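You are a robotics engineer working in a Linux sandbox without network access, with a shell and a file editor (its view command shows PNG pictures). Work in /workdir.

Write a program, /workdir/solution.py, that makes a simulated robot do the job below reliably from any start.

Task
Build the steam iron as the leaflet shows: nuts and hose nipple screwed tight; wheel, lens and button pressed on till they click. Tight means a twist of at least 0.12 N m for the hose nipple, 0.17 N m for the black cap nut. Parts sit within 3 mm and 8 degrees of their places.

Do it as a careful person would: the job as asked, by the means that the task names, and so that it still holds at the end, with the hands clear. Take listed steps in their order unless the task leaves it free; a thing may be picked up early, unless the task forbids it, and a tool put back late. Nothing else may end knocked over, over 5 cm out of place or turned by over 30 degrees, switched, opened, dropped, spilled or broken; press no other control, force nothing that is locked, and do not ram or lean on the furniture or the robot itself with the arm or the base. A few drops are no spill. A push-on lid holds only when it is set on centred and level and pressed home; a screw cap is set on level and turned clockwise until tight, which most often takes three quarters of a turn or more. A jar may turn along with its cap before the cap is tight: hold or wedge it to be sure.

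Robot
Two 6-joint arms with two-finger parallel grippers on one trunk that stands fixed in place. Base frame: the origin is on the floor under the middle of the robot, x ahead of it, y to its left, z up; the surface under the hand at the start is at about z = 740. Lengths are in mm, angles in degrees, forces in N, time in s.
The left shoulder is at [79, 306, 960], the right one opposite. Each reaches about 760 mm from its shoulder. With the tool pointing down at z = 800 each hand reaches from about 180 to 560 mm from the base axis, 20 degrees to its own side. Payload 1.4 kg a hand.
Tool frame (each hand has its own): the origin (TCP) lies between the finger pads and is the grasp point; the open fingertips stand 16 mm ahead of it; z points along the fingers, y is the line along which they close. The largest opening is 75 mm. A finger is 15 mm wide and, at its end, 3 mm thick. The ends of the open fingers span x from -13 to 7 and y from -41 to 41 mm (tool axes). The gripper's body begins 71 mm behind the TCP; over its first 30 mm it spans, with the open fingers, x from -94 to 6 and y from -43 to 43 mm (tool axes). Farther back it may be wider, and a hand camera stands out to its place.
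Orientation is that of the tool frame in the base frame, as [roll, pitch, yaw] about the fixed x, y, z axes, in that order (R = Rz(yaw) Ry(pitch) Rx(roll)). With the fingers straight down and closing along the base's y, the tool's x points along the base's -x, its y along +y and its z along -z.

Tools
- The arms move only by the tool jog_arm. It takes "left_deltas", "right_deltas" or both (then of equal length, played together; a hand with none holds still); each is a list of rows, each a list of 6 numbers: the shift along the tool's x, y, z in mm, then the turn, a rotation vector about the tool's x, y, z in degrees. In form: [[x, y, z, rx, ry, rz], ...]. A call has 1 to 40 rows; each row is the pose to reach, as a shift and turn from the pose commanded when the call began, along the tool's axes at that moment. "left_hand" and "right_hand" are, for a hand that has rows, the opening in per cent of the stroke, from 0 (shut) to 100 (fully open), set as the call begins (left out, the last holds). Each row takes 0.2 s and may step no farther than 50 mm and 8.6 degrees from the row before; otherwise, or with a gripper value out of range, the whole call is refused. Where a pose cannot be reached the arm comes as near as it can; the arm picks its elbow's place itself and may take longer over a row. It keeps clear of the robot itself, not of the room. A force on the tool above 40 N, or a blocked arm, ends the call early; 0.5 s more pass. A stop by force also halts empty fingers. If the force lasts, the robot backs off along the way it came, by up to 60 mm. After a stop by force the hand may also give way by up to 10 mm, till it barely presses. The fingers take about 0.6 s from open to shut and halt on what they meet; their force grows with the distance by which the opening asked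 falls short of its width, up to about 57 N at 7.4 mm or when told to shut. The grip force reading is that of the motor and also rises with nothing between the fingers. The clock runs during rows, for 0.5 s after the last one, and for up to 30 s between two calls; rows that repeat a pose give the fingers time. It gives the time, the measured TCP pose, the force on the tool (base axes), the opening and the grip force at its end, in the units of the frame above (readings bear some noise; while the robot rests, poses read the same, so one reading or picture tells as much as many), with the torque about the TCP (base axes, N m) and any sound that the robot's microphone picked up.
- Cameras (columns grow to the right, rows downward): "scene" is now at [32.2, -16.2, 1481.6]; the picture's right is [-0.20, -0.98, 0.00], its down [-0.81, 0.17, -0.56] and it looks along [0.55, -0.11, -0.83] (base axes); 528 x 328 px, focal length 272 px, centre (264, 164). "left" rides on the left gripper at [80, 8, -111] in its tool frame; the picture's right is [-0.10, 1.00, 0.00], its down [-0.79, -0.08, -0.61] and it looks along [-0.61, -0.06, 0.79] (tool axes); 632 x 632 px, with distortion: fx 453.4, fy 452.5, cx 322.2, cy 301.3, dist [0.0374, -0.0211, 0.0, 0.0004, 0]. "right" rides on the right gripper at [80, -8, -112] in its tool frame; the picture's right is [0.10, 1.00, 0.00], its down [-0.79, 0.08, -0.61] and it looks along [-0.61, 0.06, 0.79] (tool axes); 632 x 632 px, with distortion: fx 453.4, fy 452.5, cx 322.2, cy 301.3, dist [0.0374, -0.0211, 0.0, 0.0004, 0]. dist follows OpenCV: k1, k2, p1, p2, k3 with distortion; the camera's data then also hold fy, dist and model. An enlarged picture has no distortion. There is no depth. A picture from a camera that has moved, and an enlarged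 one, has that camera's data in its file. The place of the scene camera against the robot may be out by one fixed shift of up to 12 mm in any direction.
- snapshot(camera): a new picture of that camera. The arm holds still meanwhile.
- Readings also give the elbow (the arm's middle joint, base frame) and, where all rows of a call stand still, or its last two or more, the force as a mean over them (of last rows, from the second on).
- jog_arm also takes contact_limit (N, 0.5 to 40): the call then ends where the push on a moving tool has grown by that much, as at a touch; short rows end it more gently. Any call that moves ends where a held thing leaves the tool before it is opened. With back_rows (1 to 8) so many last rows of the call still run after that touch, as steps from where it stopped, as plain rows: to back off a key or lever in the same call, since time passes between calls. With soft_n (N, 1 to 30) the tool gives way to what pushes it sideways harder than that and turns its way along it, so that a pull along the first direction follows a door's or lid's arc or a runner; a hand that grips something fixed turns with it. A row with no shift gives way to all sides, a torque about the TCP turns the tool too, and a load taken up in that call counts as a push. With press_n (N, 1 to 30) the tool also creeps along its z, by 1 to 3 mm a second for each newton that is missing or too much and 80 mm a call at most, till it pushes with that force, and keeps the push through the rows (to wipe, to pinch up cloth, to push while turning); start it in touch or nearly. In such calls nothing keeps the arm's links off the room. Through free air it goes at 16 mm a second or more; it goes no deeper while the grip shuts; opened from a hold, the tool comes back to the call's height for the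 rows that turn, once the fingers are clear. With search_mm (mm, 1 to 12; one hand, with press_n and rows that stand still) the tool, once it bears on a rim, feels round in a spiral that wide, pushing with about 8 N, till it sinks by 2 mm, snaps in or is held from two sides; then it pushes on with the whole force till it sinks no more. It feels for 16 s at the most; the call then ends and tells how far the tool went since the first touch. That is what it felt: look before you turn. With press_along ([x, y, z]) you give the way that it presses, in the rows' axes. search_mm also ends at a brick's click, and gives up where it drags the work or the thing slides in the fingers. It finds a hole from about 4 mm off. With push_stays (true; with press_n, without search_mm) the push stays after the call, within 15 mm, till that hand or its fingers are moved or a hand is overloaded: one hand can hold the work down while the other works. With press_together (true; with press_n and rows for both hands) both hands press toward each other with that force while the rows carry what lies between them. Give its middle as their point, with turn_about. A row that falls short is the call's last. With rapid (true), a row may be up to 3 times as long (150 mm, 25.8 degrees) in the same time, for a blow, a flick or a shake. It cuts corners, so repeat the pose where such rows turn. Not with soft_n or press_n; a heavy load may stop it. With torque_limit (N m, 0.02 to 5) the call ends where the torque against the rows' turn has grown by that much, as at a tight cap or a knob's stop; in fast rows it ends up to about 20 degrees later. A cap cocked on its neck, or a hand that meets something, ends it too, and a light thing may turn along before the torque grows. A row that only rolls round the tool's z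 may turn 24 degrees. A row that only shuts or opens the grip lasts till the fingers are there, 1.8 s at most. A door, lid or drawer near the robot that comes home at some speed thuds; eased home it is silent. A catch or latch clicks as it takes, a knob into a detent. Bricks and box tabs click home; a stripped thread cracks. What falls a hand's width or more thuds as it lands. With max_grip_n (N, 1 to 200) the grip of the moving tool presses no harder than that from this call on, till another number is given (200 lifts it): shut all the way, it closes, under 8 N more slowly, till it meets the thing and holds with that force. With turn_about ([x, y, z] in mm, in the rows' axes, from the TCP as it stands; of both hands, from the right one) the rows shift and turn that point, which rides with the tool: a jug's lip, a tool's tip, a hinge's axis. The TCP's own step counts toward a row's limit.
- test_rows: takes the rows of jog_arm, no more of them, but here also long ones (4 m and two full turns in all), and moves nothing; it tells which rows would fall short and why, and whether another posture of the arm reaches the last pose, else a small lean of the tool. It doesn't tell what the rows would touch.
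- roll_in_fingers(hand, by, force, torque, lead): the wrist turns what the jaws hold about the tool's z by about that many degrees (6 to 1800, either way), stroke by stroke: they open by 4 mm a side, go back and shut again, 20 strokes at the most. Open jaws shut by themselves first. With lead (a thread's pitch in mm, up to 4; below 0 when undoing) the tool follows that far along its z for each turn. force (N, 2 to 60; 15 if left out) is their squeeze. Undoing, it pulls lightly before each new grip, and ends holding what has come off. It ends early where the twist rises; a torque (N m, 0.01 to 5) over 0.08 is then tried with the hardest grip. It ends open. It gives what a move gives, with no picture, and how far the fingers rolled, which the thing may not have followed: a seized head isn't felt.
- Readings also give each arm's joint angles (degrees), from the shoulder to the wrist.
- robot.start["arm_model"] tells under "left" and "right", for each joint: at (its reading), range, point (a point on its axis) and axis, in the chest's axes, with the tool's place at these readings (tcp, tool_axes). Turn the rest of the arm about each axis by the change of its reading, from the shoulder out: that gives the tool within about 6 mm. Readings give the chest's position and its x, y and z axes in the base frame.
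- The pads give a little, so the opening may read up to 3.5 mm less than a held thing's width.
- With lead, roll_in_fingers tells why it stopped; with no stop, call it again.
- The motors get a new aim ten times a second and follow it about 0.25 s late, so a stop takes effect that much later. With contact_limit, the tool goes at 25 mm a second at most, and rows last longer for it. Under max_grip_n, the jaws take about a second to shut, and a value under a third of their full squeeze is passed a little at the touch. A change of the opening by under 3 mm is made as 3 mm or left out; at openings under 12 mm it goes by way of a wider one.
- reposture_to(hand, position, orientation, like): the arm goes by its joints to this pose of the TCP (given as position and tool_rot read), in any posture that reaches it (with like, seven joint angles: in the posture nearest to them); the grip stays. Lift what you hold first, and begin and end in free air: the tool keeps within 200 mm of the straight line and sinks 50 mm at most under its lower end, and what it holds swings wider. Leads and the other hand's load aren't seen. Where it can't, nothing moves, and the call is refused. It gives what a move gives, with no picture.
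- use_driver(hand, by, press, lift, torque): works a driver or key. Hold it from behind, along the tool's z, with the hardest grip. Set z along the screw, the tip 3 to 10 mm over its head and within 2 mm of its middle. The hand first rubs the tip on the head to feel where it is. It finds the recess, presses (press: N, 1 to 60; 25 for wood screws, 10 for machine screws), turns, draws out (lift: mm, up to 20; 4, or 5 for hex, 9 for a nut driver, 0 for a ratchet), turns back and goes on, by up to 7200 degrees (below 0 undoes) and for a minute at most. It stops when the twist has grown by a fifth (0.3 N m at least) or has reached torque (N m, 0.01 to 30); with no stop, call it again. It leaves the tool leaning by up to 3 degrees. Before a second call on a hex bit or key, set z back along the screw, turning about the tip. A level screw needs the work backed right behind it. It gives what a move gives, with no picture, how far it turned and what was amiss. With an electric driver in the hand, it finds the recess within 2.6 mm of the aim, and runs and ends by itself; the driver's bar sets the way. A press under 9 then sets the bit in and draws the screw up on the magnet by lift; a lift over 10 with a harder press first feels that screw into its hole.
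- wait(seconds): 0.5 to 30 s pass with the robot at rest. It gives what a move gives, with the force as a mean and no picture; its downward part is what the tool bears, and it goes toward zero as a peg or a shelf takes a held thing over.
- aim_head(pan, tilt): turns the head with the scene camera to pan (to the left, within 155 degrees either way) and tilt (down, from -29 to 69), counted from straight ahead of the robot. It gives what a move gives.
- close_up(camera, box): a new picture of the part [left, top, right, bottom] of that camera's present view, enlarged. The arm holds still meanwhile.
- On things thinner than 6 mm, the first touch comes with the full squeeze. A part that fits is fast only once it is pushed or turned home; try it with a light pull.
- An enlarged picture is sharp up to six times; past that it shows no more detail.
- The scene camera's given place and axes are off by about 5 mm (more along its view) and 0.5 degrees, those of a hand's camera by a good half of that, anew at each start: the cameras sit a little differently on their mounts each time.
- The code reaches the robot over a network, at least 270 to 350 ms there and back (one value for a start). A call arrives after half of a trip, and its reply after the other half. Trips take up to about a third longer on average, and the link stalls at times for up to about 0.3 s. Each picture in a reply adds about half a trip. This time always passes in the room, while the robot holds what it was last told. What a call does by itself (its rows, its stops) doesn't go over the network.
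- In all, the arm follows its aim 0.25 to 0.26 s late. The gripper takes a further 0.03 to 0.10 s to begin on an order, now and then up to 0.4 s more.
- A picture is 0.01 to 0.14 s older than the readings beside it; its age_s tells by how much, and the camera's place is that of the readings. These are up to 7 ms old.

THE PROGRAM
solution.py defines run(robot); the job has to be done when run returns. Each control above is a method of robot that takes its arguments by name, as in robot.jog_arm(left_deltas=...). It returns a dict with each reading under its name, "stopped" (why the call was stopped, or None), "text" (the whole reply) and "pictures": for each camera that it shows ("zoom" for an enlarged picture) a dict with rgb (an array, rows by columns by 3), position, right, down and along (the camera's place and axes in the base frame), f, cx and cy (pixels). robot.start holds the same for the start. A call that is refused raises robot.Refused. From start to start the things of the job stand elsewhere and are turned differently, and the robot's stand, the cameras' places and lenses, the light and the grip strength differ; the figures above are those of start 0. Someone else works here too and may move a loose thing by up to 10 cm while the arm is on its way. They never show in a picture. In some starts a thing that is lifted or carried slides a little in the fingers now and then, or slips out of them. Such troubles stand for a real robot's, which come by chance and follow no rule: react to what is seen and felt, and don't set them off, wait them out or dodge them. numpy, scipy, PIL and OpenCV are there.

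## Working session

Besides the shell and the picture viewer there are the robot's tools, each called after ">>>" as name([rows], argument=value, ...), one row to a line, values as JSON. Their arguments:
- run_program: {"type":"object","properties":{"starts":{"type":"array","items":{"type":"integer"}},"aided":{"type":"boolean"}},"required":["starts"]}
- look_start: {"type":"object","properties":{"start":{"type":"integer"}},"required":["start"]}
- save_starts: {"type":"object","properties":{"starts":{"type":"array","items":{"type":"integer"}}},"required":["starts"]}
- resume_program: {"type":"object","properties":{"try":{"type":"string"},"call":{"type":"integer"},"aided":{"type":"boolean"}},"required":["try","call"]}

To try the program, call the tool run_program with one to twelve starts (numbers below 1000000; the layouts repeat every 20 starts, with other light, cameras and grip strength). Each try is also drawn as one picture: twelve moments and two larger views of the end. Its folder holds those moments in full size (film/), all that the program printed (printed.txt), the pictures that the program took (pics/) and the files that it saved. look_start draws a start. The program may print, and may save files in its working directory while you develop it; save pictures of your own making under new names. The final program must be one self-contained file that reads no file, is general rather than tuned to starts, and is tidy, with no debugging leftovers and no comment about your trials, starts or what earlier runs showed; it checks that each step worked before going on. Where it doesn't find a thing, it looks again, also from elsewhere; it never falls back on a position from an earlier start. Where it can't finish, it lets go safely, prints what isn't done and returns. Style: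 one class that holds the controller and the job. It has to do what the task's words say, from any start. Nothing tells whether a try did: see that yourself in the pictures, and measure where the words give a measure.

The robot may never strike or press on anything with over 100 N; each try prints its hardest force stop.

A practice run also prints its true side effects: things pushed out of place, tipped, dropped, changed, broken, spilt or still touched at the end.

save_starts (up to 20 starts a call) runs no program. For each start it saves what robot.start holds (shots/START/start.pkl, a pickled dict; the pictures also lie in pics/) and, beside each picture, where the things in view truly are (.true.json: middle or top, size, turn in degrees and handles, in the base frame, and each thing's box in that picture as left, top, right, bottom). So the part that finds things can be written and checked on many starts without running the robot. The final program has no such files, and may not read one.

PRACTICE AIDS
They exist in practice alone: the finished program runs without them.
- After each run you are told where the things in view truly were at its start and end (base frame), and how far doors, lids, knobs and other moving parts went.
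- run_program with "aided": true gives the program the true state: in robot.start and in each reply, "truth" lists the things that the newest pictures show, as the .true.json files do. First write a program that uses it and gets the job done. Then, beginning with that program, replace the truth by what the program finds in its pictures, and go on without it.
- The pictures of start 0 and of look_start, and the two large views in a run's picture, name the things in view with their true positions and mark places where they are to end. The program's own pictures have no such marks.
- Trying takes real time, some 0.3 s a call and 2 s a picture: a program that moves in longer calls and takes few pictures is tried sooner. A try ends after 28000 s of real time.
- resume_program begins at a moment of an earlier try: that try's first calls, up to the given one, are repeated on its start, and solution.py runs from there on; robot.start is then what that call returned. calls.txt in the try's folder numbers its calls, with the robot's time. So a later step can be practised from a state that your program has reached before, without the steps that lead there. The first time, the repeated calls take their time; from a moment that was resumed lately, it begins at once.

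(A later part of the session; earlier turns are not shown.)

```bash
cd /workdir && sed -n 860,1190p src/h_robot.py
```

```text
                        ways.append((costs.min() + 14 * (1 - share) + abs(turning) + lift / 25, hand, costs.argmin(), lift, path))
            way = min(ways, key=lambda way: way[0])
            self.log('shift', *way[:4])  #dev
            if not np.isfinite(way[0]):
                return
            _, hand, hold, lift, path = way
            self.take(hand, IRON, hold, 0)
            tools = lifted(path @ grips[hold], lift)
            self.move(hand, tools[0], speed=14.0)
            self.settle(hand, tools[0], 4.0, PAD)
            self.follow(hand, tools, speed=25.0 if lift > 3 else 10.0)
            self.set_down(hand, IRON, path[-1])
            if not self.look(hand, [IRON]):
                self.survey()

    # ------------------------------------------------------------------------- putting together

    def seat(self):
        """This step's seat on the iron, shifted with the part that guides it."""
        kind, seat, entry, _ = STEPS[self.done]
        for name in self.assembly():
            if kind_of(name) == GUIDES.get(kind):
                T = self.frames[name][1]
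                return np.r_[apply(T, (*seat[:2], entry - T[2, 3]))[:2], seat[2]]
        return np.array(seat, float)

    def offsets(self, name):
        """Where the middle of a part's foot, or its two holes, stand from this step's seat."""
        ends = spots((-STUD_X, STUD_X) if kind_of(name) in LONG else (0,), (0,), 0)
        parent, T = self.frames[name]
        if parent in SIDE:
            T = inverse(self.where(IRON)) @ self.tool(parent) @ T
        return apply(T, ends) - ends - self.seat()

    def height(self, name):
        return self.offsets(name)[:, 2].max()

    def choose_spin(self, hand, name, present=None):
        """How a held part is best turned about its seat, as it lies in the fingers, and where it is let go."""
        kind, iron = KINDS[self.done], self.where(IRON)
        planned = self.puttings(self.done, iron[None])[hand][0, self.hold]
        ways = [(np.inf,)]
        for spin in np.flatnonzero(np.isfinite(planned)):
            T = pose(self.seat()) @ spins(kind)[spin] @ inverse(self.frames[name][1])
            cost, drop = seating(self.done, T, holds(kind)[1][self.hold])
            ways.append((planned[spin] + cost + min(self.effort(hand, iron @ T), 10) - 2 * (spin == present), spin, drop))
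        if not np.isfinite(min(ways)[0]):
            self.put_aside()
            raise RuntimeError('the seat of the %s cannot be reached with this hold' % kind)
        return min(ways)[1:]

    def mount(self, hand, name):
        """Brings a held part over its seat, lines it up by sight and puts it on."""
        kind, seat, entry, ending = STEPS[self.done]
        (spin, drop), long, way_in = self.choose_spin(hand, name), kind in LONG, entry - seat[2]

        def at(height, shift=(0, 0)):
            return self.where(IRON) @ pose(self.seat() + (*shift, height)) @ spins(kind)[spin] @ inverse(self.frames[name][1])

        def hovering(shift):
            return swung(hand, at(way_in, shift), 6)

        def mouth():
            return apply(self.frames[name][1], (0, 0, STUD_TOP - entry if kind == 'cover' else 0))

        def sighting():
            spot = apply(self.tool(hand), mouth()) - UP * 45 * (kind == 'cover')
            return hand, [IRON, name], spot, 1.8 if long else 3.0

        def gone_in():
            self.relax(hand)
            self.look(*sighting())
            self.log('entered', kind, way_in - self.height(name), self.offsets(name).round(1).tolist(), self.snapped)  #dev
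            deep = way_in - self.height(name) > (4.5 if ending == 'slide' else 2.5)
            return self.snapped or deep and np.linalg.norm(self.offsets(name)[:, :2], axis=1).max() < 3 + 1.5 * long

        top, aside = CLEAR - seat[2], ASIDE.get(kind, 0)
        for _ in range(2):
            self.travel(hand, min(at(top, (0, aside)), at(top, (0, -aside)), key=lambda T: self.effort(hand, T)))
            if not self.look(hand, [IRON, name]):
                self.find(hand, [IRON, name], (apply(self.where(IRON), seat) + self.where(name)[:3, 3]) / 2, 1.8)
            better, drop = self.choose_spin(hand, name, spin)
            if better == spin:
                break
            self.log('other spin', spin, better)  #dev
            spin = better
        if aside:
            self.move(hand, lifted(self.tool(hand), max(top - self.offsets(name)[:, 2].min(), 0)))
        self.move(hand, at(top), speed=25.0)
        if top > way_in + 30:
            self.settle(hand, at(top), 2.5, mouth(), long)
        depth, misses, self.snapped = max(way_in - 12, -2), [], False
        for attempt, (x, y, share) in enumerate(TRIALS):
            bias = -share * np.mean(misses, 0).clip(-2.5, 2.5) if misses else np.zeros(2)
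            if attempt:
                self.move(hand, lifted(self.tool(hand), way_in + 4 - self.offsets(name)[:, 2].min()), speed=6.0)
            if attempt > 1 or kind == 'cover':
                self.call_witness(hand)
            self.move(hand, hovering(bias + (x, y)), speed=14.0)
            for count, tolerance in enumerate((1.2, 0.55, 0.55, 0.7, 0.9)[attempt > 0:]):
                self.settle(hand, hovering(bias + (x, y)), tolerance, mouth(), long, True)
                self.find(*sighting())
                miss = np.linalg.norm(self.miss(hand, hovering(bias + (x, y)), mouth(), long, True)[0])
                self.log('hover', kind, miss, self.offsets(name).round(1).tolist(), bias)  #dev
                if miss > 9 and count:
                    raise RuntimeError('something keeps the %s from its seat' % kind)
                if miss < min(tolerance + 0.25, 0.8):
                    break
            start = self.tool(hand)
            arc = [swung(hand, start, rise) for rise in np.linspace(0, at(way_in - 2)[2, 3] - start[2, 3], 4)]
            self.follow(hand, arc + line(arc[-1], at(depth, bias)), speed=3.0, learn=False)
            if gone_in():
                break
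            misses.append(self.offsets(name)[:, :2].mean(0) - bias - (x, y))
            if ending in ('snap', 'push') and np.linalg.norm(self.offsets(name)[0, :2]) < 1.3:
                self.move(hand, at(depth), speed=3.0, learn=False)
                self.push(hand, PUSH[ending])
            elif (attempt % 3 == 2 or ending == 'push') and not long and lean_of(start) > np.radians(150):
                self.move(hand, at(depth), speed=3.0, learn=False)
                self.push(hand, 8, search_mm=4)
                self.move(hand, at(depth), speed=3.0, learn=False)
            else:
                continue
            if gone_in():
                break
        else:
            raise RuntimeError('the %s did not go on' % kind)
        if ending == 'slide':
            for _ in range(3):
                with contextlib.suppress(RuntimeError):
                    self.move(hand, at(drop - 1), speed=5.0, learn=False, contact_limit=22)
                if self.height(name) < drop + 6:
                    break
                self.relax(hand)
                self.look(*sighting())
        elif ending != 'lay':
            self.push(hand, 10 if ending == 'snap' and self.snapped else PUSH[ending])
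        self.log('seated', kind, self.height(name), self.snapped)  #dev
        self.let_go_at = self.height(name)
        place = pose(self.seat() + UP * (ending == 'screw') * self.height(name)) @ spins(kind)[spin]
        self.forget(name)
        self.add(name, IRON, place, spread(0.5, 0.5, 1.2, 0.2, 0.2, 0.6 * long))
        self.open_fingers(hand, opening_for(self.width(hand) + 1, 3.5))

    def sweep(self, hand, name, point, width):
        """The longest clockwise run of yaws at which an upright tool fits about a point of a part on the iron."""
        centre, world = apply(self.where(name), point), self.world([name])
        yaws = bearing(hand, centre) + np.radians(np.arange(120, -121, -7.5))
        tools = np.array([tool_pose(centre, yaw) for yaw in yaws])
        return yaws[longest_run([effort < 2.5 and effort + crowding(T, width, world, TABLE) < 3.5
                                 for T, effort in zip(tools, self.effort(hand, tools))])]

    def come_to(self, name, point, width):
        """Brings the fingers of the hand that can turn most about a point of a part there; gives it and its yaws."""
        sweeps = {hand: self.sweep(hand, name, point, width) for hand in SIDE}
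        hand = max(SIDE, key=lambda hand: len(sweeps[hand]) * (1 if hand in self.parked else 1.4))
        if not len(sweeps[hand]):
            raise RuntimeError('the %s cannot be reached on the iron' % kind_of(name))

        def goal(height):
            T = tool_pose(apply(self.where(name), point), np.median(sweeps[hand]))
            return self.aloft(hand, T, T[2, 3] + height)

        if np.linalg.norm(gap(self.tool(hand), goal(0))[:3]) > 6 or lean_of(self.tool(hand)) < np.radians(175):
            self.travel(hand, goal(TABLE + CLEAR + 25 - goal(0)[2, 3]), width)
            for height in (25, 0):
                self.find(hand, [IRON])
                self.move(hand, goal(height), speed=14.0)
                self.settle(hand, goal(height), 1.2, PAD)
        return hand, sweeps[hand]

    def tighten(self, name):
        """Turns a part clockwise till it resists with more than the twist that is asked, also in a new grip."""
        kind = kind_of(name)
        point, width = holds(kind)[0][0][:3, 3], holds(kind)[1][0]
        hand, yaws = self.come_to(name, point, opening_for(width, 4))
        if len(yaws) < 5:
            raise RuntimeError('there is no room to turn the %s' % kind)

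        def tools():
            return np.array([tool_pose(apply(self.where(name), point), yaw) for yaw in yaws])

        squeeze, resisted = 5.5, False
        for _ in range(450 // len(yaws)):
            here = np.argmin([span(gap(self.tool(hand), T)) for T in tools()])
            back = paced(hand, self.aim(hand, [self.tool(hand), *tools()[here::-1]]), 46.0, 3.0)
            self.drive(hand, [self.angles[hand]] * 4 + back, opening_for(width, 4))
            self.doubts[IRON] = self.doubts[IRON] + spread(1, 1, 0, 0, 0, 1)
            self.doubts[name] = self.doubts[name] + spread(0, 0, 0.6, 0, 0, 0)
            self.find(hand, [IRON, name])
            self.settle(hand, tools()[0], 1.2, PAD)
            self.set_fingers(hand, width - squeeze)
            goals, twists = self.aim(hand, lifted(tools(), -2)), []
            for stage in np.split(goals, range(4, len(goals) - 2, 6)):
                reply = self.drive(hand, list(stage), learn=False)
                if reply['stopped'] or self.width(hand) < width - 3:
                    raise RuntimeError('the fingers lost the %s' % kind)
                twists.append(reply[hand + '_ft_torque'][2] - WRIST_DRAG)
                if twists[-1] > TIGHT[kind]:
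                    break
            self.log('stroke', kind, 7.5 * len(yaws), 'h', self.height(name), np.array(twists) + WRIST_DRAG, 'lag', np.degrees(stage[-1] - self.angles[hand])[5], 'w', self.width(hand), reply[hand + '_gripper_force'])  #dev
            if resisted and twists[0] > TIGHT[kind]:
                self.open_fingers(hand, opening_for(width, 4))
                return hand
            resisted = twists[-1] > TIGHT[kind]
            if np.median(twists) > 0.03:
                squeeze = 9.0
        raise RuntimeError('the %s did not get tight' % kind)

    def tamp(self, name):
        """Presses on a part with the tips of the shut fingers."""
        point = (24 * (kind_of(name) in LONG), 0, self.shapes[name]['skin'][:, 2].max() + 20)
        hand, _ = self.come_to(name, point, 0)
        self.push(hand, 30 if STEPS[self.done][3] == 'snap' else 15)
        return hand

    def inspect(self, hand, name):
        """Draws back and looks at a part on its seat, from other places too if need be."""
        self.rise(hand, TABLE + CLEAR + 20)
        centre, seated = apply(self.where(IRON), self.seat()), level(self.seat(), yaw_of(self.frames[name][1]))
        doubt = spread(0.6, 0.6, 0.7 if STEPS[self.done][3] in ('lay', 'slide') else 1.5, 0.2, 0.2, 0.6 * (kind_of(name) in LONG))
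        stuck, seen_from = lifted(seated, self.let_go_at), []
        for _ in range(3):
            for T in (seated, stuck)[:1 + (self.let_go_at > 6)]:
                self.add(name, IRON, T, doubt)
                if self.look(hand, [IRON, name], self.where(name)[:3, 3], 1.8 if kind_of(name) in LONG else 3.0):
                    self.log('check', name, self.height(name), self.frames[name][1][:2, 3] - STEPS[self.done][1][:2], self.snapped)  #dev
                    return
            self.add(name, IRON, seated, doubt)
            tools = [T for T in self.viewpoints(hand, centre, TABLE + CLEAR + 45 - centre[2], (0, 13, 24))
                     if all(span(gap(T, other)) > 300 for other in seen_from)]
            if not tools or len(seen_from) == 2:
                break
            seen_from.append(tools[0])
            self.travel(hand, tools[0], 60)
        if self.look(hand, [IRON], centre):
            self.forget(name)
        raise RuntimeError('the %s is not seen on its seat' % kind_of(name))

    def do_step(self):
        """Does what is still to be done for the present step, and checks it."""
        kind, seat, _, ending = STEPS[self.done]
        if not any(map(self.carried, SIDE)) and len(self.assembly()) == self.done + 1:
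            if self.done == 0 or not np.isfinite(list(self.puttings(self.done, self.where(IRON)[None]).values())).any():
                self.shift_iron()
            if self.done == 0:
                self.gather()
        name = self.part_for(self.done)
        if self.frames[name][0] is None:
            self.fetch(name)
        hand = self.frames[name][0]
        if hand in SIDE:
            self.mount(hand, name)
        elif ending != 'screw':
            hand = self.tamp(name)
        if ending == 'screw':
            hand = self.tighten(name)
        for tamped in range(3):
            hand = self.tamp(name) if tamped else hand
            self.inspect(hand, name)
            if self.height(name) < 3.5 and (self.snapped or ending != 'snap' or tamped == 2):
                T = self.frames[name][1]
                place = level(seat + np.r_[(T[:2, 3] - seat[:2]).clip(-1.5, 1.5), 0], yaw_of(T))
                return self.add(name, IRON, place, spread(0.7, 0.7, 0.3, 0.1, 0.1, 0.5 * (kind in LONG)))
        raise RuntimeError('the %s is not home' % kind)

    # ------------------------------------------------------------------------- the job

    def free_hands(self):
        """Opens the hands that hold no loose part, and sets the iron down if it is held."""
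        for hand in SIDE:
            for name in self.carried(hand):
                self.frames[hand] = (None, self.tool(hand))
                if name == IRON:
                    self.set_down(hand, IRON, level([*self.where(IRON)[:2, 3], TABLE], yaw_of(self.where(IRON))))
                elif self.width(hand) < 2:
                    self.forget(name)
                    self.trouble_at = self.tool(hand)[:3, 3]
            if hand not in self.parked and not self.carried(hand):
                self.open_fingers(hand, opening_for(self.width(hand), 4))

    def put_aside(self):
        """Sets what is held down on the table."""
        for hand in SIDE:
            for name in self.carried(hand):
                way = (np.inf,)
                if self.hold is not None:
                    taking = {other: np.full(len(holds(kind_of(name))[0]), np.inf) for other in SIDE}
                    taking[hand][self.hold] = 0
                    way = self.choose_stop(name, taking)
                if not np.isfinite(way[0]):
                    self.hold, way = None, self.choose_release(name, [(0, hand, inverse(self.frames[name][1]), self.width(hand))])
                if np.isfinite(way[0]):
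                    self.stop_over(hand, name, way[-1])

    def build(self):
        """Goes through the steps; after a setback it takes stock anew and tries again."""
        setbacks = 0
        self.prepare()
        while self.done < len(STEPS) and setbacks < 7:
            try:
                if setbacks or IRON not in self.shapes:
                    self.free_hands()
                    if setbacks in (3, 5):
                        self.doubt_readings()
                    self.survey()
                    if setbacks and (setbacks % 2 == 0 or self.done == 0 or self.hold is None):
                        self.put_aside()
                self.begin()  #dev
                self.do_step()
                self.done, setbacks = self.done + 1, 0
            except (RuntimeError, self.robot.Refused) as trouble:
                print('Setback:', trouble)
                self.log('SETBACK', self.done, trouble)  #dev
                setbacks += 1
        for action in (self.free_hands, self.put_aside, *(functools.partial(self.park, hand) for hand in sorted(set(SIDE) - self.parked))):
            with contextlib.suppress(RuntimeError, self.robot.Refused):
                action()
        left = KINDS[self.done:]
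        print('Not done: ' + ', '.join(left) if left else 'The iron is built.')

    def prepare(self):
        for hand in SIDE:
            self.find_mount(hand)


def run(robot):
    IronBuilder(robot).build()
```

```bash
cd /workdir && cat src/g_rescue.py src/e_parts.py
```

```text
# ----------------------------------------------------------------------------- parts that have fallen

# The parts that are the same upside down.
REVERSIBLE = ('plate', 'fuse', 'spacer', 'post', 'washer')
# Where a long part can be pinched, however it lies: the point, axes whose y the fingers close along, and the width.
PINCHES = {
    'element': [((68, y, 17.5), turn(2, np.pi / 2), 15.8) for y in (-21, 0, 21)] + [((68, 0, 11), np.eye(3), 66)],
    'plate': [((x, 0, 8), np.eye(3), 51.7) for x in range(-48, 49, 16)],
    'cover': [((x, 0, 44), np.eye(3), 37.7) for x in range(-50, 51, 25)],
    'handle': [((x, 0, 12), turn(0, roll), width) for x in range(-50, 31, 20) for roll, width in ((0, 27.8), (np.pi / 2, 22))],
}


def middle_of(shape):
    return (shape['skin'].min(0) + shape['skin'].max(0)) / 2


def radius_of(shape):
    return np.linalg.norm(shape['skin'] - middle_of(shape), axis=1).max()


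def lying(shape, R, point):
    """The pose of a shape that is turned by R and rests on a floor, with its middle over a point of that."""
    return pose([*(point - R @ middle_of(shape))[:2], point[2] - (shape['skin'] @ R[2]).min()], R)


def attitudes(kind, yaws):
    """The turns with which a part may have come to lie, and whether it then lies on a flat floor."""
    if kind in LONG:
        leans = [(turn(0, roll) @ turn(1, pitch), roll == pitch == 0)
                 for roll in np.radians((0, -12, 12, -25, 25)) for pitch in np.radians((0, -11, 11))]
        leans += [(turn(0, roll), False) for roll in np.radians((90, 270) if kind in REVERSIBLE else (90, 180, 270))]
        return [(turn(2, yaw) @ R, flat) for R, flat in leans for yaw in yaws]
    half = kind in REVERSIBLE
    leans = [(0, 360, True), (90, 15, True), (0, 360, False), (30, 60, False), (65, 45, False)]
    leans += [] if half else [(180, 360, True), (150, 90, False), (115, 60, False)]
    return [(turn(2, np.radians(yaw)) @ turn(1, np.radians(lean)), flat) for lean, step, flat in leans
            for yaw in range(0, 180 if half and lean == 90 else 360, step)]


def resting_doubt(T, flat):
    """The covariance, in its own axes, of a part that lies on a flat floor or leans on something."""
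    back = block_diag(T[:3, :3].T, T[:3, :3].T)
    return back @ (spread(4, 4, 0.1, 0.05, 0.05, 5) if flat else spread(6, 6, 8, 7, 7, 6)) @ back.T


def support_along(world, eye, target):
    """The height of the first solid that a ray meets on its way down to a target on the floor."""
    for z in np.arange(STUD_TOP, 0, -3) + target[2]:
        if distance(world['solids'], (eye + (target - eye) * (eye[2] - z) / (eye[2] - target[2]))[None], 1) < 0:
            return z
    return target[2]


def covering_poses(view, camera, evidence, kind, pixel, floor):
    """The poses of a part near a pixel of a map, by how well its silhouette covers the evidence: score, pose, flat."""
    shape, eye, found = SHAPES[kind], camera[:3, 3], []
    half, reach = int(1.5 * radius_of(shape)) + 6, int(0.5 * radius_of(shape)) + 3
    window = cv2.getRectSubPix(evidence, (2 * (half + reach) + 1,) * 2, tuple(map(float, pixel)))

    def at(R, uv):
        height = apply(lying(shape, R, UP * floor), middle_of(shape))[2]
        point = eye + (map_points(uv[1], uv[0]) - eye) * (eye[2] - height) / (eye[2] - TRAY_FLOOR)
        return lying(shape, R, np.r_[point[:2], floor])

    for R, flat in attitudes(kind, np.radians(range(0, 360, 10))):
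        mask = np.zeros((2 * half + 1,) * 2, np.float32)
        paint(mask, view, camera, at(R, pixel), shape, 1, pixel - half)
        rim = cv2.dilate(mask, np.ones((9, 9), np.uint8)) - mask
        _, score, _, shift = cv2.minMaxLoc(cv2.matchTemplate(window, mask / mask.sum() - rim / rim.sum(), cv2.TM_CCORR))
        found.append((score, at(R, pixel + shift - reach), flat))
    return sorted(found, key=lambda guess: -guess[0])


def peaks(evidence, radius, count):
    """The pixels about which the evidence is densest."""
    dense, found = cv2.GaussianBlur(evidence, (0, 0), radius / 2.5), []
    for _ in range(count):
        pixel = cv2.minMaxLoc(dense)[3]
        found.append(np.array(pixel))
        cv2.circle(dense, pixel, int(1.2 * radius), 0, -1)
    return found


@functools.lru_cache(None)
def clutches(kind):
    """The tool poses in a part's frame by which it can be picked up from any side, and the widths held."""
    pinches = PINCHES.get(kind)
    if pinches is None:
        skin = SHAPES[kind]['skin']
        radii = np.hypot(skin[:, 0], skin[:, 1])
        widest = skin[radii > radii.max() - 0.5, 2]
        pinches = [((0, 0, (widest.min() + widest.max()) / 2), turn(2, yaw), 2 * radii.max()) for yaw in np.radians(range(0, 180, 15))]
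    found = [(pose(point, R @ turn(1, angle) @ turn(2, flip)) @ pose(-PAD), width) for point, R, width in pinches
             for angle in np.radians(range(0, 360, 6)) for flip in (0, np.pi)]
    return [np.array(column) for column in zip(*found)]


def releases(kind, grip, width):
    """The poses over a floor at z = 0 in which a held part can be let go: with costs and whether it then stands."""
    shape, gripper = SHAPES[kind], gripper_shape(round(opening_for(width, 4)), FLARE)['skin']
    axis, lean = unit(np.cross(UP, grip[:3, 2])), np.pi - lean_of(grip)
    reach = np.abs(shape['skin'] @ np.cross(axis, UP)).max()
    tipping = np.arctan2(reach, middle_of(shape)[2])
    options = [(share * 0.7 * tipping, 6 * share ** 2, True) for share in (0, 0.33, 0.67, 1)]
    if kind not in LONG or kind == 'handle' and abs(axis[0]) > 0.9:
        options += [(np.radians(90 + over), 20 + (over / 8) ** 2, False) for over in (0, 8, 16) + (30, 38) * (kind in LONG)]
    for angle, cost, stands in options:
        T = lying(shape, Rotation.from_rotvec(axis * angle).as_matrix(), np.zeros(3))
        heights = apply(T @ grip, gripper)[:, 2]
        rise = max(0, 1.5 - heights.min(), 6.5 - heights[gripper[:, 2] < -30].min())
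        if rise < 8 and (angle <= lean or not stands):
            yield lifted(T, rise), cost + rise / 3 + (lean - angle) ** 2, stands


# ----------------------------------------------------------------------------- the parts
# Each part stands on z = 0. The long ones have their origin between the studs and x towards the heel.

TABLE, TRAY_FLOOR, TRAY_RIM = 740.0, 744.0, 756.0
STUD_X, STUD_TOP = 47.5, 141.6
SOLE_TOP, PAD_TOP, PLATE_TOP, STRIP_TOP, POST_TOP, HANDLE_TOP = 14.0, 23.0, 31.0, 59.8, 104.8, 126.8
FUSE_X, LENS_X, BUTTON_X, STUB = -25.9, -70.4, -74.3, (66.6, 34.8)


def hull_outline(nose, corner, heel, half_widths):
    return mirrored([(nose, 0)] + list(zip((-100, -80, -60, -40, -20, 0, 20, 45, 70, corner, heel), half_widths)))


def stud_holes(r, z):
    return join(ring(r, z, -STUD_X), ring(r, z, STUD_X))


def soleplate_shape():
    outline = hull_outline(-115.7, 87.6, 91.4, (12.8, 26.5, 37.3, 45.5, 50.9, 54.0, 54.9, 54.5, 53.5, 52.0, 48.1))
    pad = mirrored([(-40.5 - 21.3 * np.cos(a), 21.3 * np.sin(a)) for a in np.linspace(0, np.pi / 2, 5)] + [(57.9, 21.3)])
    stud = [(2.9, PAD_TOP), (2.9, 120.0), (2.9, STUD_TOP - 0.9), (2.0, STUD_TOP)]
    return join(slab(outline, 2.0, SOLE_TOP), slab(pad, SOLE_TOP, PAD_TOP, False),
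                *(lathe(stud, x, creases=(0, 1, 3)) for x in (-STUD_X, STUD_X)))


def element_shape():
    bend = [(-40.5 - 27.75 * np.sin(a), 27.75 * np.cos(a), 3.9) for a in np.linspace(0, np.pi, 9)]
    tube = [(60, 27.75, 3.9), *bend, (60, -27.75, 3.9)]
    return join(*(rod(a, b, 4.0) for a, b in zip(tube, tube[1:])), block(60, 75.8, 33, 0, 18.7),
                *(lathe([(2.9, 18.7), (2.9, 21.1)], 68, y) for y in (-22, 22)))


def cover_shape():
    outline = hull_outline(-111.0, 84.9, 88.7, (9.3, 23.0, 33.6, 42.5, 48.0, 51.1, 52.1, 51.6, 50.7, 49.4, 45.6))
    label = raised([(7.5, -42.9), (67.4, -42.9), (67.4, -27.1), (7.5, -27.1)], 35.5)
    return join(slab(outline, 0, 35.5, False), block(-79.2, 77.3, 18.85, 35.5, 45.3), wire(label, True),
                stud_holes(3.8, 45.3), ring(5.85, 45.3), lathe([(4, 45.3), (4, 50.2), (2.9, 51.4)], LENS_X),
                lathe([(7.7, 35.5), (7.7, 45.8), (3.85, 45.8), (3.85, 53.5), (3, 54.6)], *STUB, creases=(0, 1, 2, 4)))


SHAPES = {
    'soleplate': soleplate_shape(),
    'element': element_shape(),
    'plate': join(block(-57.35, 57.35, 25.85, 0.3, 7.8), stud_holes(3.5, 7.8), ring(6.5, 7.8, FUSE_X), ring(12.95, 7.8)),
    'cover': cover_shape(),
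    'handle': join(bar(-85.4, 67.3, 13.9, 22, 4.6), stud_holes(3.5, 22), lathe([(4, 22), (4, 27), (3.1, 28)], BUTTON_X)),
    'fuse': lathe([(5.9, 0.6), (5.9, 4), (5.7, 4), (5.7, 16.8), (5.9, 16.8), (5.9, 19.7), (5, 20.9)], creases=(0, 1, 4, 5, 6)),
    'thermostat': lathe([(12.45, 0), (12.45, 5.5), (12.45, 18.6), (11.6, 19.4), (4.5, 19.4), (4.5, 36.8), (3, 36.8),
                         (3, 44), (2, 45)], creases=(0, 1, 2, 4, 5, 8)),
    'spacer': join(lathe([(8, 0), (8, 15.5)]), ring(3.5, 14.8)),
    'wheel': join(lathe([(15.5, 0), (15.5, 12.3), (14.7, 13.7)]), ring(9.85, 14)),
    'lens': lathe([(7, 0), (7, 10.8), (5, 12.9)]),
    'nipple': join(lathe([(10.1, 0), (10.1, 12), (5.15, 12), (5.15, 21), (6.2, 22), (6.2, 26.9), (4.6, 28.6)],
                         creases=(0, 1, 2, 4, 5, 6)), ring(2.1, 28.6)),
    'post': join(lathe([(8.45, 0), (8.45, 45)]), ring(3.5, 44.5)),
    'washer': join(lathe([(9.3, 0), (9.3, 2.6)]), ring(3.5, 2.6)),
    'nut': lathe([(11.2, 0), (11.2, 15.6), (8.5, 18.2)]),
    'button': lathe([(7.7, 0), (7.7, 11), (5.75, 13)]),
}
```

```bash
cd /workdir && cat src/c_vision.py src/z_dev.py
```

```text
# ----------------------------------------------------------------------------- fitting shapes to pictures

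def world_pose(frames, name):
    """frames maps a name to (parent, pose in the parent); the base frame is None."""
    if name is None:
        return np.eye(4)
    parent, T = frames[name]
    return world_pose(frames, parent) @ T


def lineage(frames, name):
    return [] if name is None else [name] + lineage(frames, frames[name][0])


def make_view(picture, frame):
    """An undistorted picture with its colour gradients; frame names its camera."""
    f, centre = np.array([picture['f'], picture.get('fy', picture['f'])]), np.array([picture['cx'], picture['cy']]) - 0.5
    image = np.asarray(picture['rgb'], np.float32)
    if 'dist' in picture:
        lens = np.array([[f[0], 0, centre[0]], [0, f[1], centre[1]], [0, 0, 1]])
        maps = cv2.initUndistortRectifyMap(lens, np.asarray(picture['dist'], float), None, lens, image.shape[1::-1], cv2.CV_32FC2)
        image = sample(image, maps[0])
    image = cv2.GaussianBlur(image, (0, 0), 1.0)
    gx, gy = (cv2.Sobel(image, cv2.CV_32F, dx, 1 - dx, scale=1 / 8) for dx in (1, 0))
    noise = float(np.median(np.sqrt((gx * gx).sum(2))))
    return {'frame': frame, 'image': image, 'gx': gx, 'gy': gy, 'floor': max(3.0 * noise, 0.8), 'f': f, 'centre': centre,
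            'size': np.array(image.shape[1::-1])}


def project(view, camera, points):
    local = (np.asarray(points, float) - camera[:3, 3]) @ camera[:3, :3]
    return view['centre'] + view['f'] * local[..., :2] / np.maximum(local[..., 2:], 1e-3), local


def sample(image, uv):
    return cv2.remap(image, uv[..., 0].astype(np.float32), uv[..., 1].astype(np.float32), cv2.INTER_LINEAR,
                     borderMode=cv2.BORDER_REPLICATE)


def outline_of(shape, eye):
    """Points and directions of a shape's creases and of its contours as seen from eye."""
    points, directions = [shape['points']], [shape['directions']]
    for T, (r0, z0), (r1, z1) in shape['cones']:
        e = (eye - T[:3, 3]) @ T[:3, :3]
        cosine = (r0 + (r1 - r0) / (z1 - z0) * (e[2] - z0)) / max(np.hypot(e[0], e[1]), 1e-6)
        if abs(cosine) < 1:
            for angle in np.arctan2(e[1], e[0]) + np.array([-1, 1]) * np.arccos(cosine):
                c, s = np.cos(angle), np.sin(angle)
                p, d = line_samples(*apply(T, [(r0 * c, r0 * s, z0), (r1 * c, r1 * s, z1)]))
                points.append(p)
                directions.append(d)
    return np.vstack(points), np.vstack(directions)


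def blocked(shape, eye, points, margin):
    """Which points lie behind one of the shape's convex solids, these grown by margin."""
    hidden = np.zeros(len(points), bool)
    rays = points - eye
    for normals, offsets, centre, radius in shape['solids']:
        along = np.clip(rays @ (centre - eye) / (rays * rays).sum(1), 0, 1)
        near = np.flatnonzero(~hidden & (np.linalg.norm(eye + along[:, None] * rays - centre, axis=1) < radius + margin))
        if len(near) and (normals @ eye + offsets).max() > margin:
            slope = rays[near] @ normals.T
            t = (margin - offsets - normals @ eye) / np.where(np.abs(slope) < 1e-9, 1e-9, slope)
            hidden[near] = np.where(slope < 0, t, 0).max(1).clip(0) < np.where(slope >= 0, t, 1).min(1).clip(None, 1)
    return hidden


def hidden_points(frames, shapes, eye, points, own=None):
    """Which world points the bodies hide from eye; what may shift against own hides a little more."""
    hidden = np.zeros(len(points), bool)
    for name, shape in shapes.items():
        back = inverse(world_pose(frames, name))
        together = own is not None and lineage(frames, name)[-1] == lineage(frames, own)[-1]
        margin = -0.15 if together else shape['margin']
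        hidden[~hidden] = blocked(shape, apply(back, eye), apply(back, points[~hidden]), margin)
    return hidden


def model_edges(frames, shapes, view, name, spacing=5.0):
    """The visible edge samples of a body, thinned out: their points and directions in its own frame."""
    camera, T = world_pose(frames, view['frame']), world_pose(frames, name)
    points, directions = outline_of(shapes[name], apply(inverse(T), camera[:3, 3]))
    uv, local = project(view, camera, apply(T, points))
    keep = np.flatnonzero((local[:, 2] > 20) & (uv > 4).all(1) & (uv < view['size'] - 5).all(1))
    keep = keep[~hidden_points(frames, shapes, camera[:3, 3], apply(T, points[keep]), name)]
    step = project(view, camera, apply(T, points[keep] + 0.1 * directions[keep]))[0] - uv[keep]
    travelled = np.cumsum(np.minimum(np.linalg.norm(np.diff(uv[keep], axis=0, prepend=0), axis=1), spacing))
    first = np.diff(travelled // spacing, prepend=-1) > 0
    keep = keep[first & (np.linalg.norm(step, axis=1) * local[keep, 2] > 0.03 * view['f'][0])]
    return points[keep], directions[keep]


def edge_geometry(frames, view, name, points, directions):
    """Pixels, pixel normals, world points and the pixel shift along the normal for each mm that a point moves."""
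    camera, T = world_pose(frames, view['frame']), world_pose(frames, name)
    world = apply(T, points)
    uv, local = project(view, camera, world)
    tangent = unit(project(view, camera, apply(T, points + 0.1 * directions))[0] - uv)
    normal = np.c_[-tangent[:, 1], tangent[:, 0]]
    scaled = normal * view['f'] / local[:, 2:]
    lever = np.c_[scaled, -(scaled * local[:, :2]).sum(1) / local[:, 2]] @ camera[:3, :3].T
    return uv, normal, world, lever


def edge_candidates(view, uv, normal, reach):
    """Offsets along each normal at which the picture has an edge of that direction, and how clear it is (0 to 1)."""
    steps = np.arange(-reach - 1.0, reach + 2.0)
    tangent = np.c_[normal[:, 1], -normal[:, 0]]
    line = uv[:, None] + steps[None, :, None] * normal[:, None]
    gx, gy = (sum(sample(view[g], line + k * tangent[:, None]) for k in (-1.5, 0, 1.5)) / 3 for g in ('gx', 'gy'))
    across, along = (np.linalg.norm(gx * v[:, None, None, 0] + gy * v[:, None, None, 1], axis=2)
                     for v in (normal, tangent))
    before, here, after = across[:, :-2], across[:, 1:-1], across[:, 2:]
    peak = (here > before) & (here >= after) & (here > view['floor']) & (along[:, 1:-1] < 0.5 * here)
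    offsets = steps[1:-1] + np.where(peak, 0.5 * (before - after) / np.minimum(before - 2 * here + after, -1e-6), 0)
    return offsets, peak * (here - view['floor']) / (here + 2.0 * view['floor'])


def edge_maps(view):
    """Half-size maps of how clear an edge is, for eight directions of its normal."""
    if 'maps' not in view:
        gx, gy = (cv2.resize(view[g], None, fx=0.5, fy=0.5, interpolation=cv2.INTER_AREA) for g in ('gx', 'gy'))
        xx, xy, yy = (gx * gx).sum(2), (gx * gy).sum(2), (gy * gy).sum(2)
        strength = np.sqrt(xx + yy)
        clear = np.clip(strength - 0.7 * view['floor'], 0, None) / (strength + 2.0 * view['floor'])
        direction = np.arctan2(2 * xy, xx - yy)
        maps = [clear * np.clip(np.cos(direction - k * np.pi / 4), 0, 1) ** 4 for k in range(8)]
        view['maps'] = [cv2.GaussianBlur(m, (0, 0), 0.8) - 0.7 * cv2.GaussianBlur(m, (0, 0), 4.0) for m in maps]
    return view['maps']


def best_shift(view, uv, normal, reach, spins, growths):
    """Shifts, spins and scales the samples till they lie best on edges; gives the score and the pixels moved so."""
    r = int(reach / 2) + 1
    pad = 2 * r + 90
    maps = [np.pad(m, pad) for m in edge_maps(view)]
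    stride = len(uv) // 400 + 1
    middle, best = uv.mean(0), (-np.inf, uv)
    distance = np.hypot(*np.mgrid[-r:r + 1, -r:r + 1]) / r
    for spin, growth in itertools.product(spins, growths):
        moved = middle + (1 + growth) * (uv - middle) @ turn(2, spin)[:2, :2].T
        bins = np.round((np.arctan2(normal[:, 1], normal[:, 0]) + spin) * 8 / np.pi).astype(int) % 8
        score = np.zeros((2 * r + 1, 2 * r + 1), np.float32)
        for k, (u, v) in zip(bins[::stride], np.round((moved[::stride] - 0.5) / 2).astype(int) + pad):
            score += maps[k][v - r:v + r + 1, u - r:u + r + 1]
        score *= (1 - 0.2 * distance ** 2) / len(bins[::stride])
        v, u = np.unravel_index(score.argmax(), score.shape)
        if score[v, u] > best[0]:
            best = (score[v, u], moved + 2.0 * np.array([u - r, v - r]))
    return best


def edge_jacobian(frames, free, view, name, world, lever):
    """How the samples move along their normals with the twists of the free frames."""
    J = np.zeros((len(world), 6 * len(free)))
    for k, frame in enumerate(free):
        sign = (frame in lineage(frames, name)) - (frame in lineage(frames, view['frame']))
        if sign:
            T = world_pose(frames, frame)
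            J[:, 6 * k:6 * k + 6] = sign * np.c_[lever @ T[:3, :3], np.cross(world - T[:3, 3], lever) @ T[:3, :3]]
    return J


def spread(*sizes):
    """A covariance from three spreads in mm and three in degrees."""
    return np.diag(np.r_[sizes[:3], np.radians(sizes[3:])] ** 2 + 1e-10)


# The widths within which an edge counts, in pixels and in mm, narrowing from round to round.
ROUNDS = ((6.0, 0.8), (3.5, 0.5), (2.0, 0.2), (1.2, 0.08))


def fit(frames, shapes, sights, free, searches=()):
    """Moves the free frames so that the bodies' edges lie on those of the pictures.

    sights lists (view, body); free maps a frame to the covariance of its present pose, in its own axes;
    searches lists (view, bodies) that are first matched as a whole, one after the other, as far as they are unsure.
    Gives the new frames, the share and number of samples on an edge for each sight, and the new covariances.
    """
    start, frames = frames, dict(frames)
    prior = block_diag(*(np.linalg.inv(doubt) for doubt in free.values()))
    state, doubt = np.zeros(len(prior)), np.linalg.inv(prior)

    def solve(rows):
        H, g = prior, -prior @ state
        for J, target, weight in rows:
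            H = H + J.T @ (J * weight[:, None])
            g = g + J.T @ (target * weight)
        return np.linalg.solve(H, g), np.linalg.inv(H)

    def advance(step):
        state[:] += step
        for k, frame in enumerate(free):
            frames[frame] = (start[frame][0], start[frame][1] @ twist_pose(state[6 * k:6 * k + 6]))

    def linearise(view, name, edges):
        uv, normal, world, lever = edge_geometry(frames, view, name, *edges)
        return uv, normal, edge_jacobian(frames, free, view, name, world, lever), np.linalg.norm(lever, axis=1)

    goals = {}
    for view, names in searches:
        seen = [(name, model_edges(frames, shapes, view, name)) for name in names]
        if sum(len(edges[0]) for _, edges in seen) <= 12:
            continue
        uv, normal, J, _ = map(np.concatenate, zip(*(linearise(view, name, edges) for name, edges in seen)))
        arm = uv - uv.mean(0)
        plane = np.c_[normal, arm[:, 0] * normal[:, 1] - arm[:, 1] * normal[:, 0], (arm * normal).sum(1)]
        moves = np.linalg.solve(plane.T @ plane + np.diag([1, 1, 1e4, 1e4]), plane.T @ J)
        unsure = 3 * np.sqrt(np.diag(moves @ doubt @ moves.T))
        steps = np.arange(-6, 7) / np.linalg.norm(arm, axis=1).max() * 4
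        score, moved = best_shift(view, uv, normal, np.clip(unsure[:2].max(), 8, 130),
                                  steps[np.abs(steps) <= unsure[2]], steps[np.abs(steps) <= min(0.8 * unsure[3], 0.15)])
        if score < 0.05:
            continue
        for (name, edges), goal in zip(seen, np.split(moved, np.cumsum([len(edges[0]) for _, edges in seen]))):
            goals[id(view), name] = (view, name, edges, goal, min(20 / len(uv), 0.5) / (1 if len(names) == 1 else 10))
        for _ in range(2):
            rows = []
            for seen_in, name, edges, goal, weight in goals.values():
                uv, normal, J, scale = linearise(seen_in, name, edges)
                rows.append((J, ((goal - uv) * normal).sum(1), weight / (9 + scale ** 2)))
            step, doubt = solve(rows)
            advance(step)

    for pixels, mm in ROUNDS:
        seen = [model_edges(frames, shapes, view, name) for view, name in sights]
        for _ in range(4):
            found = []
            for (view, name), edges in zip(sights, seen):
                uv, normal, J, scale = linearise(view, name, edges)
                width = np.hypot(pixels, mm * scale)
                candidates = edge_candidates(view, uv, normal, int(2.5 * width.max()) + 2) if len(uv) else (J, J)
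                found.append((J, *candidates, width, scale))
            step = np.zeros(len(state))
            for _ in range(3):
                rows, support = [], []
                for J, offsets, clarity, width, scale in found:
                    match = clarity * np.exp(-0.5 * ((offsets - (J @ step)[:, None]) / width[:, None]) ** 2)
                    total = match.sum(1)
                    share = total / (total + 0.12)
                    target = (match * offsets).sum(1) / np.maximum(total, 1e-9)
                    rows.append((J, target, share / (0.4 * width ** 2 + (0.2 * scale) ** 2)))
                    support.append((float(share.mean()) if len(share) else 0.0, len(share)))
                step, doubt = solve(rows)
            advance(step)
            if all(np.abs(J @ step / width).max(initial=0) < 0.3 for J, _, _, width, _ in found):
                break
    return frames, support, {frame: doubt[6 * k:6 * k + 6, 6 * k:6 * k + 6] for k, frame in enumerate(free)}


def share_found(frames, sights, support, body):
    """How much of the outline of a body, with all that it bears, lies on edges in the picture that shows it best."""
    totals = {}
    for (view, name), (share, count) in zip(sights, support):
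        if body in lineage(frames, name):
            totals[id(view)] = totals.get(id(view), 0) + np.array([share * count, count])
    return max((found / count for found, count in totals.values() if count > 14), default=0.0)


# ---- development only
import pickle, time, traceback
np.set_printoptions(precision=2, suppress=True, linewidth=220)


_make_view, _fit = make_view, fit
LAST = {}


def make_view(picture, frame):
    return dict(_make_view(picture, frame), source={k: v for k, v in picture.items() if k != 'rgb'})


def fit(frames, shapes, sights, free, searches=()):
    LAST.update(frames=frames, sights=sights, free=free, searches=searches, time=time.time())
    return _fit(frames, shapes, sights, free, searches)


class Dev(IronBuilder):
    pictures = 0
    count = 0
    calls = 0

    def __init__(self, robot):
        self.file = open('log.txt', 'w')
        super().__init__(robot)

    def log(self, *words):
        def show(w):
            if isinstance(w, np.ndarray) and w.shape == (6,):
                return str(np.r_[w[:3], np.degrees(w[3:])])
            return '%.2f' % w if isinstance(w, float) else str(w)
        print('%6.1f c%d' % (self.reading['clock'], self.calls), *map(show, words), file=self.file, flush=True)
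        if words[0] in ('check', 'stroke') or words[:2] == ('hover', 'cover'):
            self.truth()

    known = None

    def truth(self):
        things = self.known['things'] if isinstance(self.known, dict) else self.known or []
        for sole in [t for t in things if t['name'] == 'soleplate']:
            back = inverse(level(sole['centre'], np.radians(sole['yaw'])))
            words = ['%s %s z%s t%s y%s' % (t['name'].split()[-1], apply(back, t['centre'])[:2].round(1), [z - 740 for z in t['foot_top_z']], t.get('tilt'), t['yaw'])
                     for t in things if t is not sole and (np.abs(apply(back, t['centre'])[:2]) < (110, 55)).all()]
            self.log('   truth', sole['centre'], sole['yaw'], ' | '.join(words))

    def call(self, tool, **arguments):
        reply = super().call(tool, **arguments)
        self.calls += 1
        if reply.get('truth'):
            self.known = reply['truth']
        for picture in reply.get('pictures', {}).values():
            picture['index'] = self.pictures
            self.pictures += 1
        if 'left_position' in reply:
            text = [l for l in reply['text'].split('\n') if not l.startswith(('stops so far', 'left_', 'right_', 'clock', 'chest', 'head pan', 'left joints allow', 'right joints allow'))]
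            if text and TALK:
                self.log('   text', tool, ' | '.join(text)[:400])
        return reply

    def drive(self, hand, goals, *a, **k):
        reply = super().drive(hand, goals, *a, **k)
        self.log('   drive', hand, len(goals), 'left deg', np.degrees(goals[-1] - self.angles[hand]).round(2).tolist(),
                 'mm', gap(self.read(hand), forward(hand, goals[-1]))[:3], 'F', list(map(float, self.reading[hand + '_ft_force'])), 'w', self.width(hand), 'q', np.degrees(self.angles[hand]).round().astype(int).tolist())
        return reply

    def note(self, hand, frames, shapes, sights, support, shares):
        self.count += 1
        views = list({id(v): v for v, _ in sights}.values())
        tiles, ids, spent = [], [id(v) for v in views], time.time() - LAST['time']
        pickle.dump(dict(frames=LAST['frames'], free=LAST['free'], hand=hand, width=self.width(hand), names=list(self.shapes), fitted=frames,
                         views=[(v['source'], v['frame']) for v in views], sights=[(ids.index(id(v)), n) for v, n in sights],
                         searches=[(ids.index(id(v)), n) for v, n in LAST['searches'] if id(v) in ids]), open('look%03d.pkl' % self.count, 'wb'))
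        for view in views:
            im = np.ascontiguousarray((255 * (view['image'].clip(0, 255) / 255) ** 0.7).astype('u1'))
            for v, name in sights:
                if v is view:
                    edges = model_edges(frames, shapes, view, name)
                    if len(edges[0]):
                        uv, normal, _, _ = edge_geometry(frames, view, name, *edges)
                        o, c = edge_candidates(view, uv, normal, 3)
                        for (u, w), ok in zip(uv, ((np.abs(o) < 1.5) * c).max(1) > 0.05):
                            cv2.circle(im, (int(u * 16), int(w * 16)), 13, (0, 255, 0) if ok else (255, 0, 255), -1, cv2.LINE_AA, 4)
            tiles.append(np.pad(im, ((0, 632 - im.shape[0]), (0, 0), (0, 0))) if im.shape[0] < 632 else im[:632])
        if tiles:
            cv2.imwrite('look%03d.jpg' % self.count, np.hstack(tiles)[..., ::-1], [1, 85])
        self.log('  look %d' % self.count, '%.1fs' % spent, np.array(shares), hand, 'hand moved', gap(self.frames[hand][1], frames[hand][1]),
                 ' '.join('%s%d:%.2f/%d' % (n[:4], [id(x) for x in views].index(id(v)), s, c) for (v, n), (s, c) in zip(sights, support) if c > 8))
        for name in self.carried(hand):
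            self.log('     load moved', gap(frames[hand][1] @ self.frames[name][1], world_pose(frames, name)))

    kept = 0

    def keep(self, hand, name, views, guesses, prior):
        self.kept += 1
        pickle.dump(dict(frames=self.frames, names=list(self.shapes), hand=hand, name=name, guesses=guesses, prior=prior, known=self.known,
                         views=[(v['source'], v['frame']) for v in views]), open('exam%02d.pkl' % self.kept, 'wb'))

    def truth_of(self, name):
        things = self.known['things'] if isinstance(self.known, dict) else self.known or []
        key = {'plate': 'pressure plate', 'handle': 'cork handle', 'fuse': 'fuse', 'cover': 'cover', 'nut': 'nut'}.get(kind_of(name), kind_of(name))
        self.log('   truly', [(t['centre'], t.get('tilt'), t['yaw'], t['foot_top_z']) for t in things if key in t['name']])

    def drop_test(self):
        rng = np.random.default_rng(int(abs(self.robot.start['left_position'][0]) * 10))
        self.prepare()
        self.survey()
        self.shift_iron()
        for kind in [DROPS[k] for k in rng.permutation(len(DROPS))][:NDROP]:
            try:
                name = [n for n in self.loose() if kind_of(n) == kind][0]
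                taking = self.takings(name)
                costs = {hand: taking[hand] + 2 * rng.random(taking[hand].shape) for hand in SIDE}
                cost, hand, hold, spin = min((c.min(), hand, *np.unravel_index(c.argmin(), c.shape)) for hand, c in costs.items())
                self.log('DROP TEST', name, cost, hand, hold)
                if cost > 12:
                    continue
                self.take(hand, name, hold, spin)
                goal = self.tool(hand)
                goal = pose(np.r_[(self.where(IRON)[:2, 3] - self.where(name)[:2, 3]) * rng.uniform(0, 0.9), rng.uniform(60, 170)]) @ goal
                goal = self.aloft(hand, nudged(goal, np.r_[0, 0, 0, np.radians(rng.normal(0, 7 if kind in LONG else 14, 3))]), 0)
                self.travel(hand, goal)
                self.jog(hand, [self.command[hand]] * 2, 75)
                self.trouble_at = self.tool(hand)[:3, 3]
                self.friction[hand], self.friction_doubt[hand] = self.unladen.pop(hand)
                self.forget(name)
                others = [n for n in self.loose() if kind_of(n) == kind]
                self.survey()
                self.truth_of(name)
                self.begin()
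                for n in [n for n in self.loose() if kind_of(n) == kind and n not in self.disturbed]:
                    self.frames[n] = ('elsewhere', self.frames[n][1])
                    self.frames['elsewhere'] = (None, np.eye(4))
                self.log('RECOVERED', self.part_for(KINDS.index(kind)))
                self.truth_of(name)
            except (RuntimeError, self.robot.Refused) as trouble:
                self.log('SETBACK', trouble)
                self.free_hands()
                self.put_aside()
            for n in self.shapes:
                if self.frames[n][0] == 'elsewhere':
                    self.frames[n] = (None, self.frames[n][1])
            self.survey() if name not in self.shapes else 0

    def choose_station(self):
        t = time.time()
        T = super().choose_station()
        now = self.where(IRON)
        self.log('station', now[:2, 3], np.degrees(yaw_of(now)), '->', T[:2, 3], np.degrees(yaw_of(T)), 'edge', self.edge[0, 3], time.time() - t)
        return T

    def fetch(self, name):
        if FLAT and self.done == 14 and int(self.robot.start['left_position'][0]) % 2 == 0 and not getattr(self, 'flat', 0):
            self.flat = 1
            self.log('FLAT TEST')
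            self.relay(name)
        return super().fetch(name)

    def prepare(self):
        if not self.robot.start['clock']:
            return super().prepare()
        import base64, zlib
        state = min((pickle.loads(zlib.decompress(base64.b64decode(x))) for x in STATES),
                    key=lambda state: np.abs(np.array(state['key']) - [self.reading[h + '_position'] for h in SIDE]).max())
        self.__dict__.update(state)
        self.shapes = {name: SHAPES[kind_of(name)] for name in state['names']}
        self.fixtures = [((ROBOT, TRAY, LEAFLET, RIB)[k], T) for k, T in state['fix']]
        self.known = None
        self.log('resumed', np.array(state['key']) - [self.reading[h + '_position'] for h in SIDE])

    def begin(self):
        index = self.done
        if getattr(self, 'saved', None) != self.calls:
            self.saved = self.calls
            state = {k: v for k, v in self.__dict__.items() if k not in ('robot', 'file', 'shapes', 'fixtures', 'views', 'reading', 'known')}
            state['names'] = list(self.shapes)
            state['fix'] = [([ROBOT, TRAY, LEAFLET, RIB].index(s) if 0 else [id(x) for x in (ROBOT, TRAY, LEAFLET, RIB)].index(id(s)), T) for s, T in self.fixtures]
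            state['views'] = {c: {k: v[k] for k in ('f', 'centre', 'frame', 'size')} for c, v in self.views.items()}
            state['key'] = [list(self.reading[h + '_position']) for h in SIDE]
            pickle.dump(state, open('state_%02d_c%d.pkl' % (index, self.calls), 'wb'))
            if index >= STOP_AT:
                raise KeyError('stop')


TALK, STOP_AT, FLAT, DROPS, NDROP = True, 99, False, (), 4


def run(robot):
    job = Dev(robot)
    try:
        job.drop_test() if DROPS else job.build()
    except Exception as trouble:
        job.log(traceback.format_exc())
        print('FAILED at step', job.done, repr(trouble)[:150])
```

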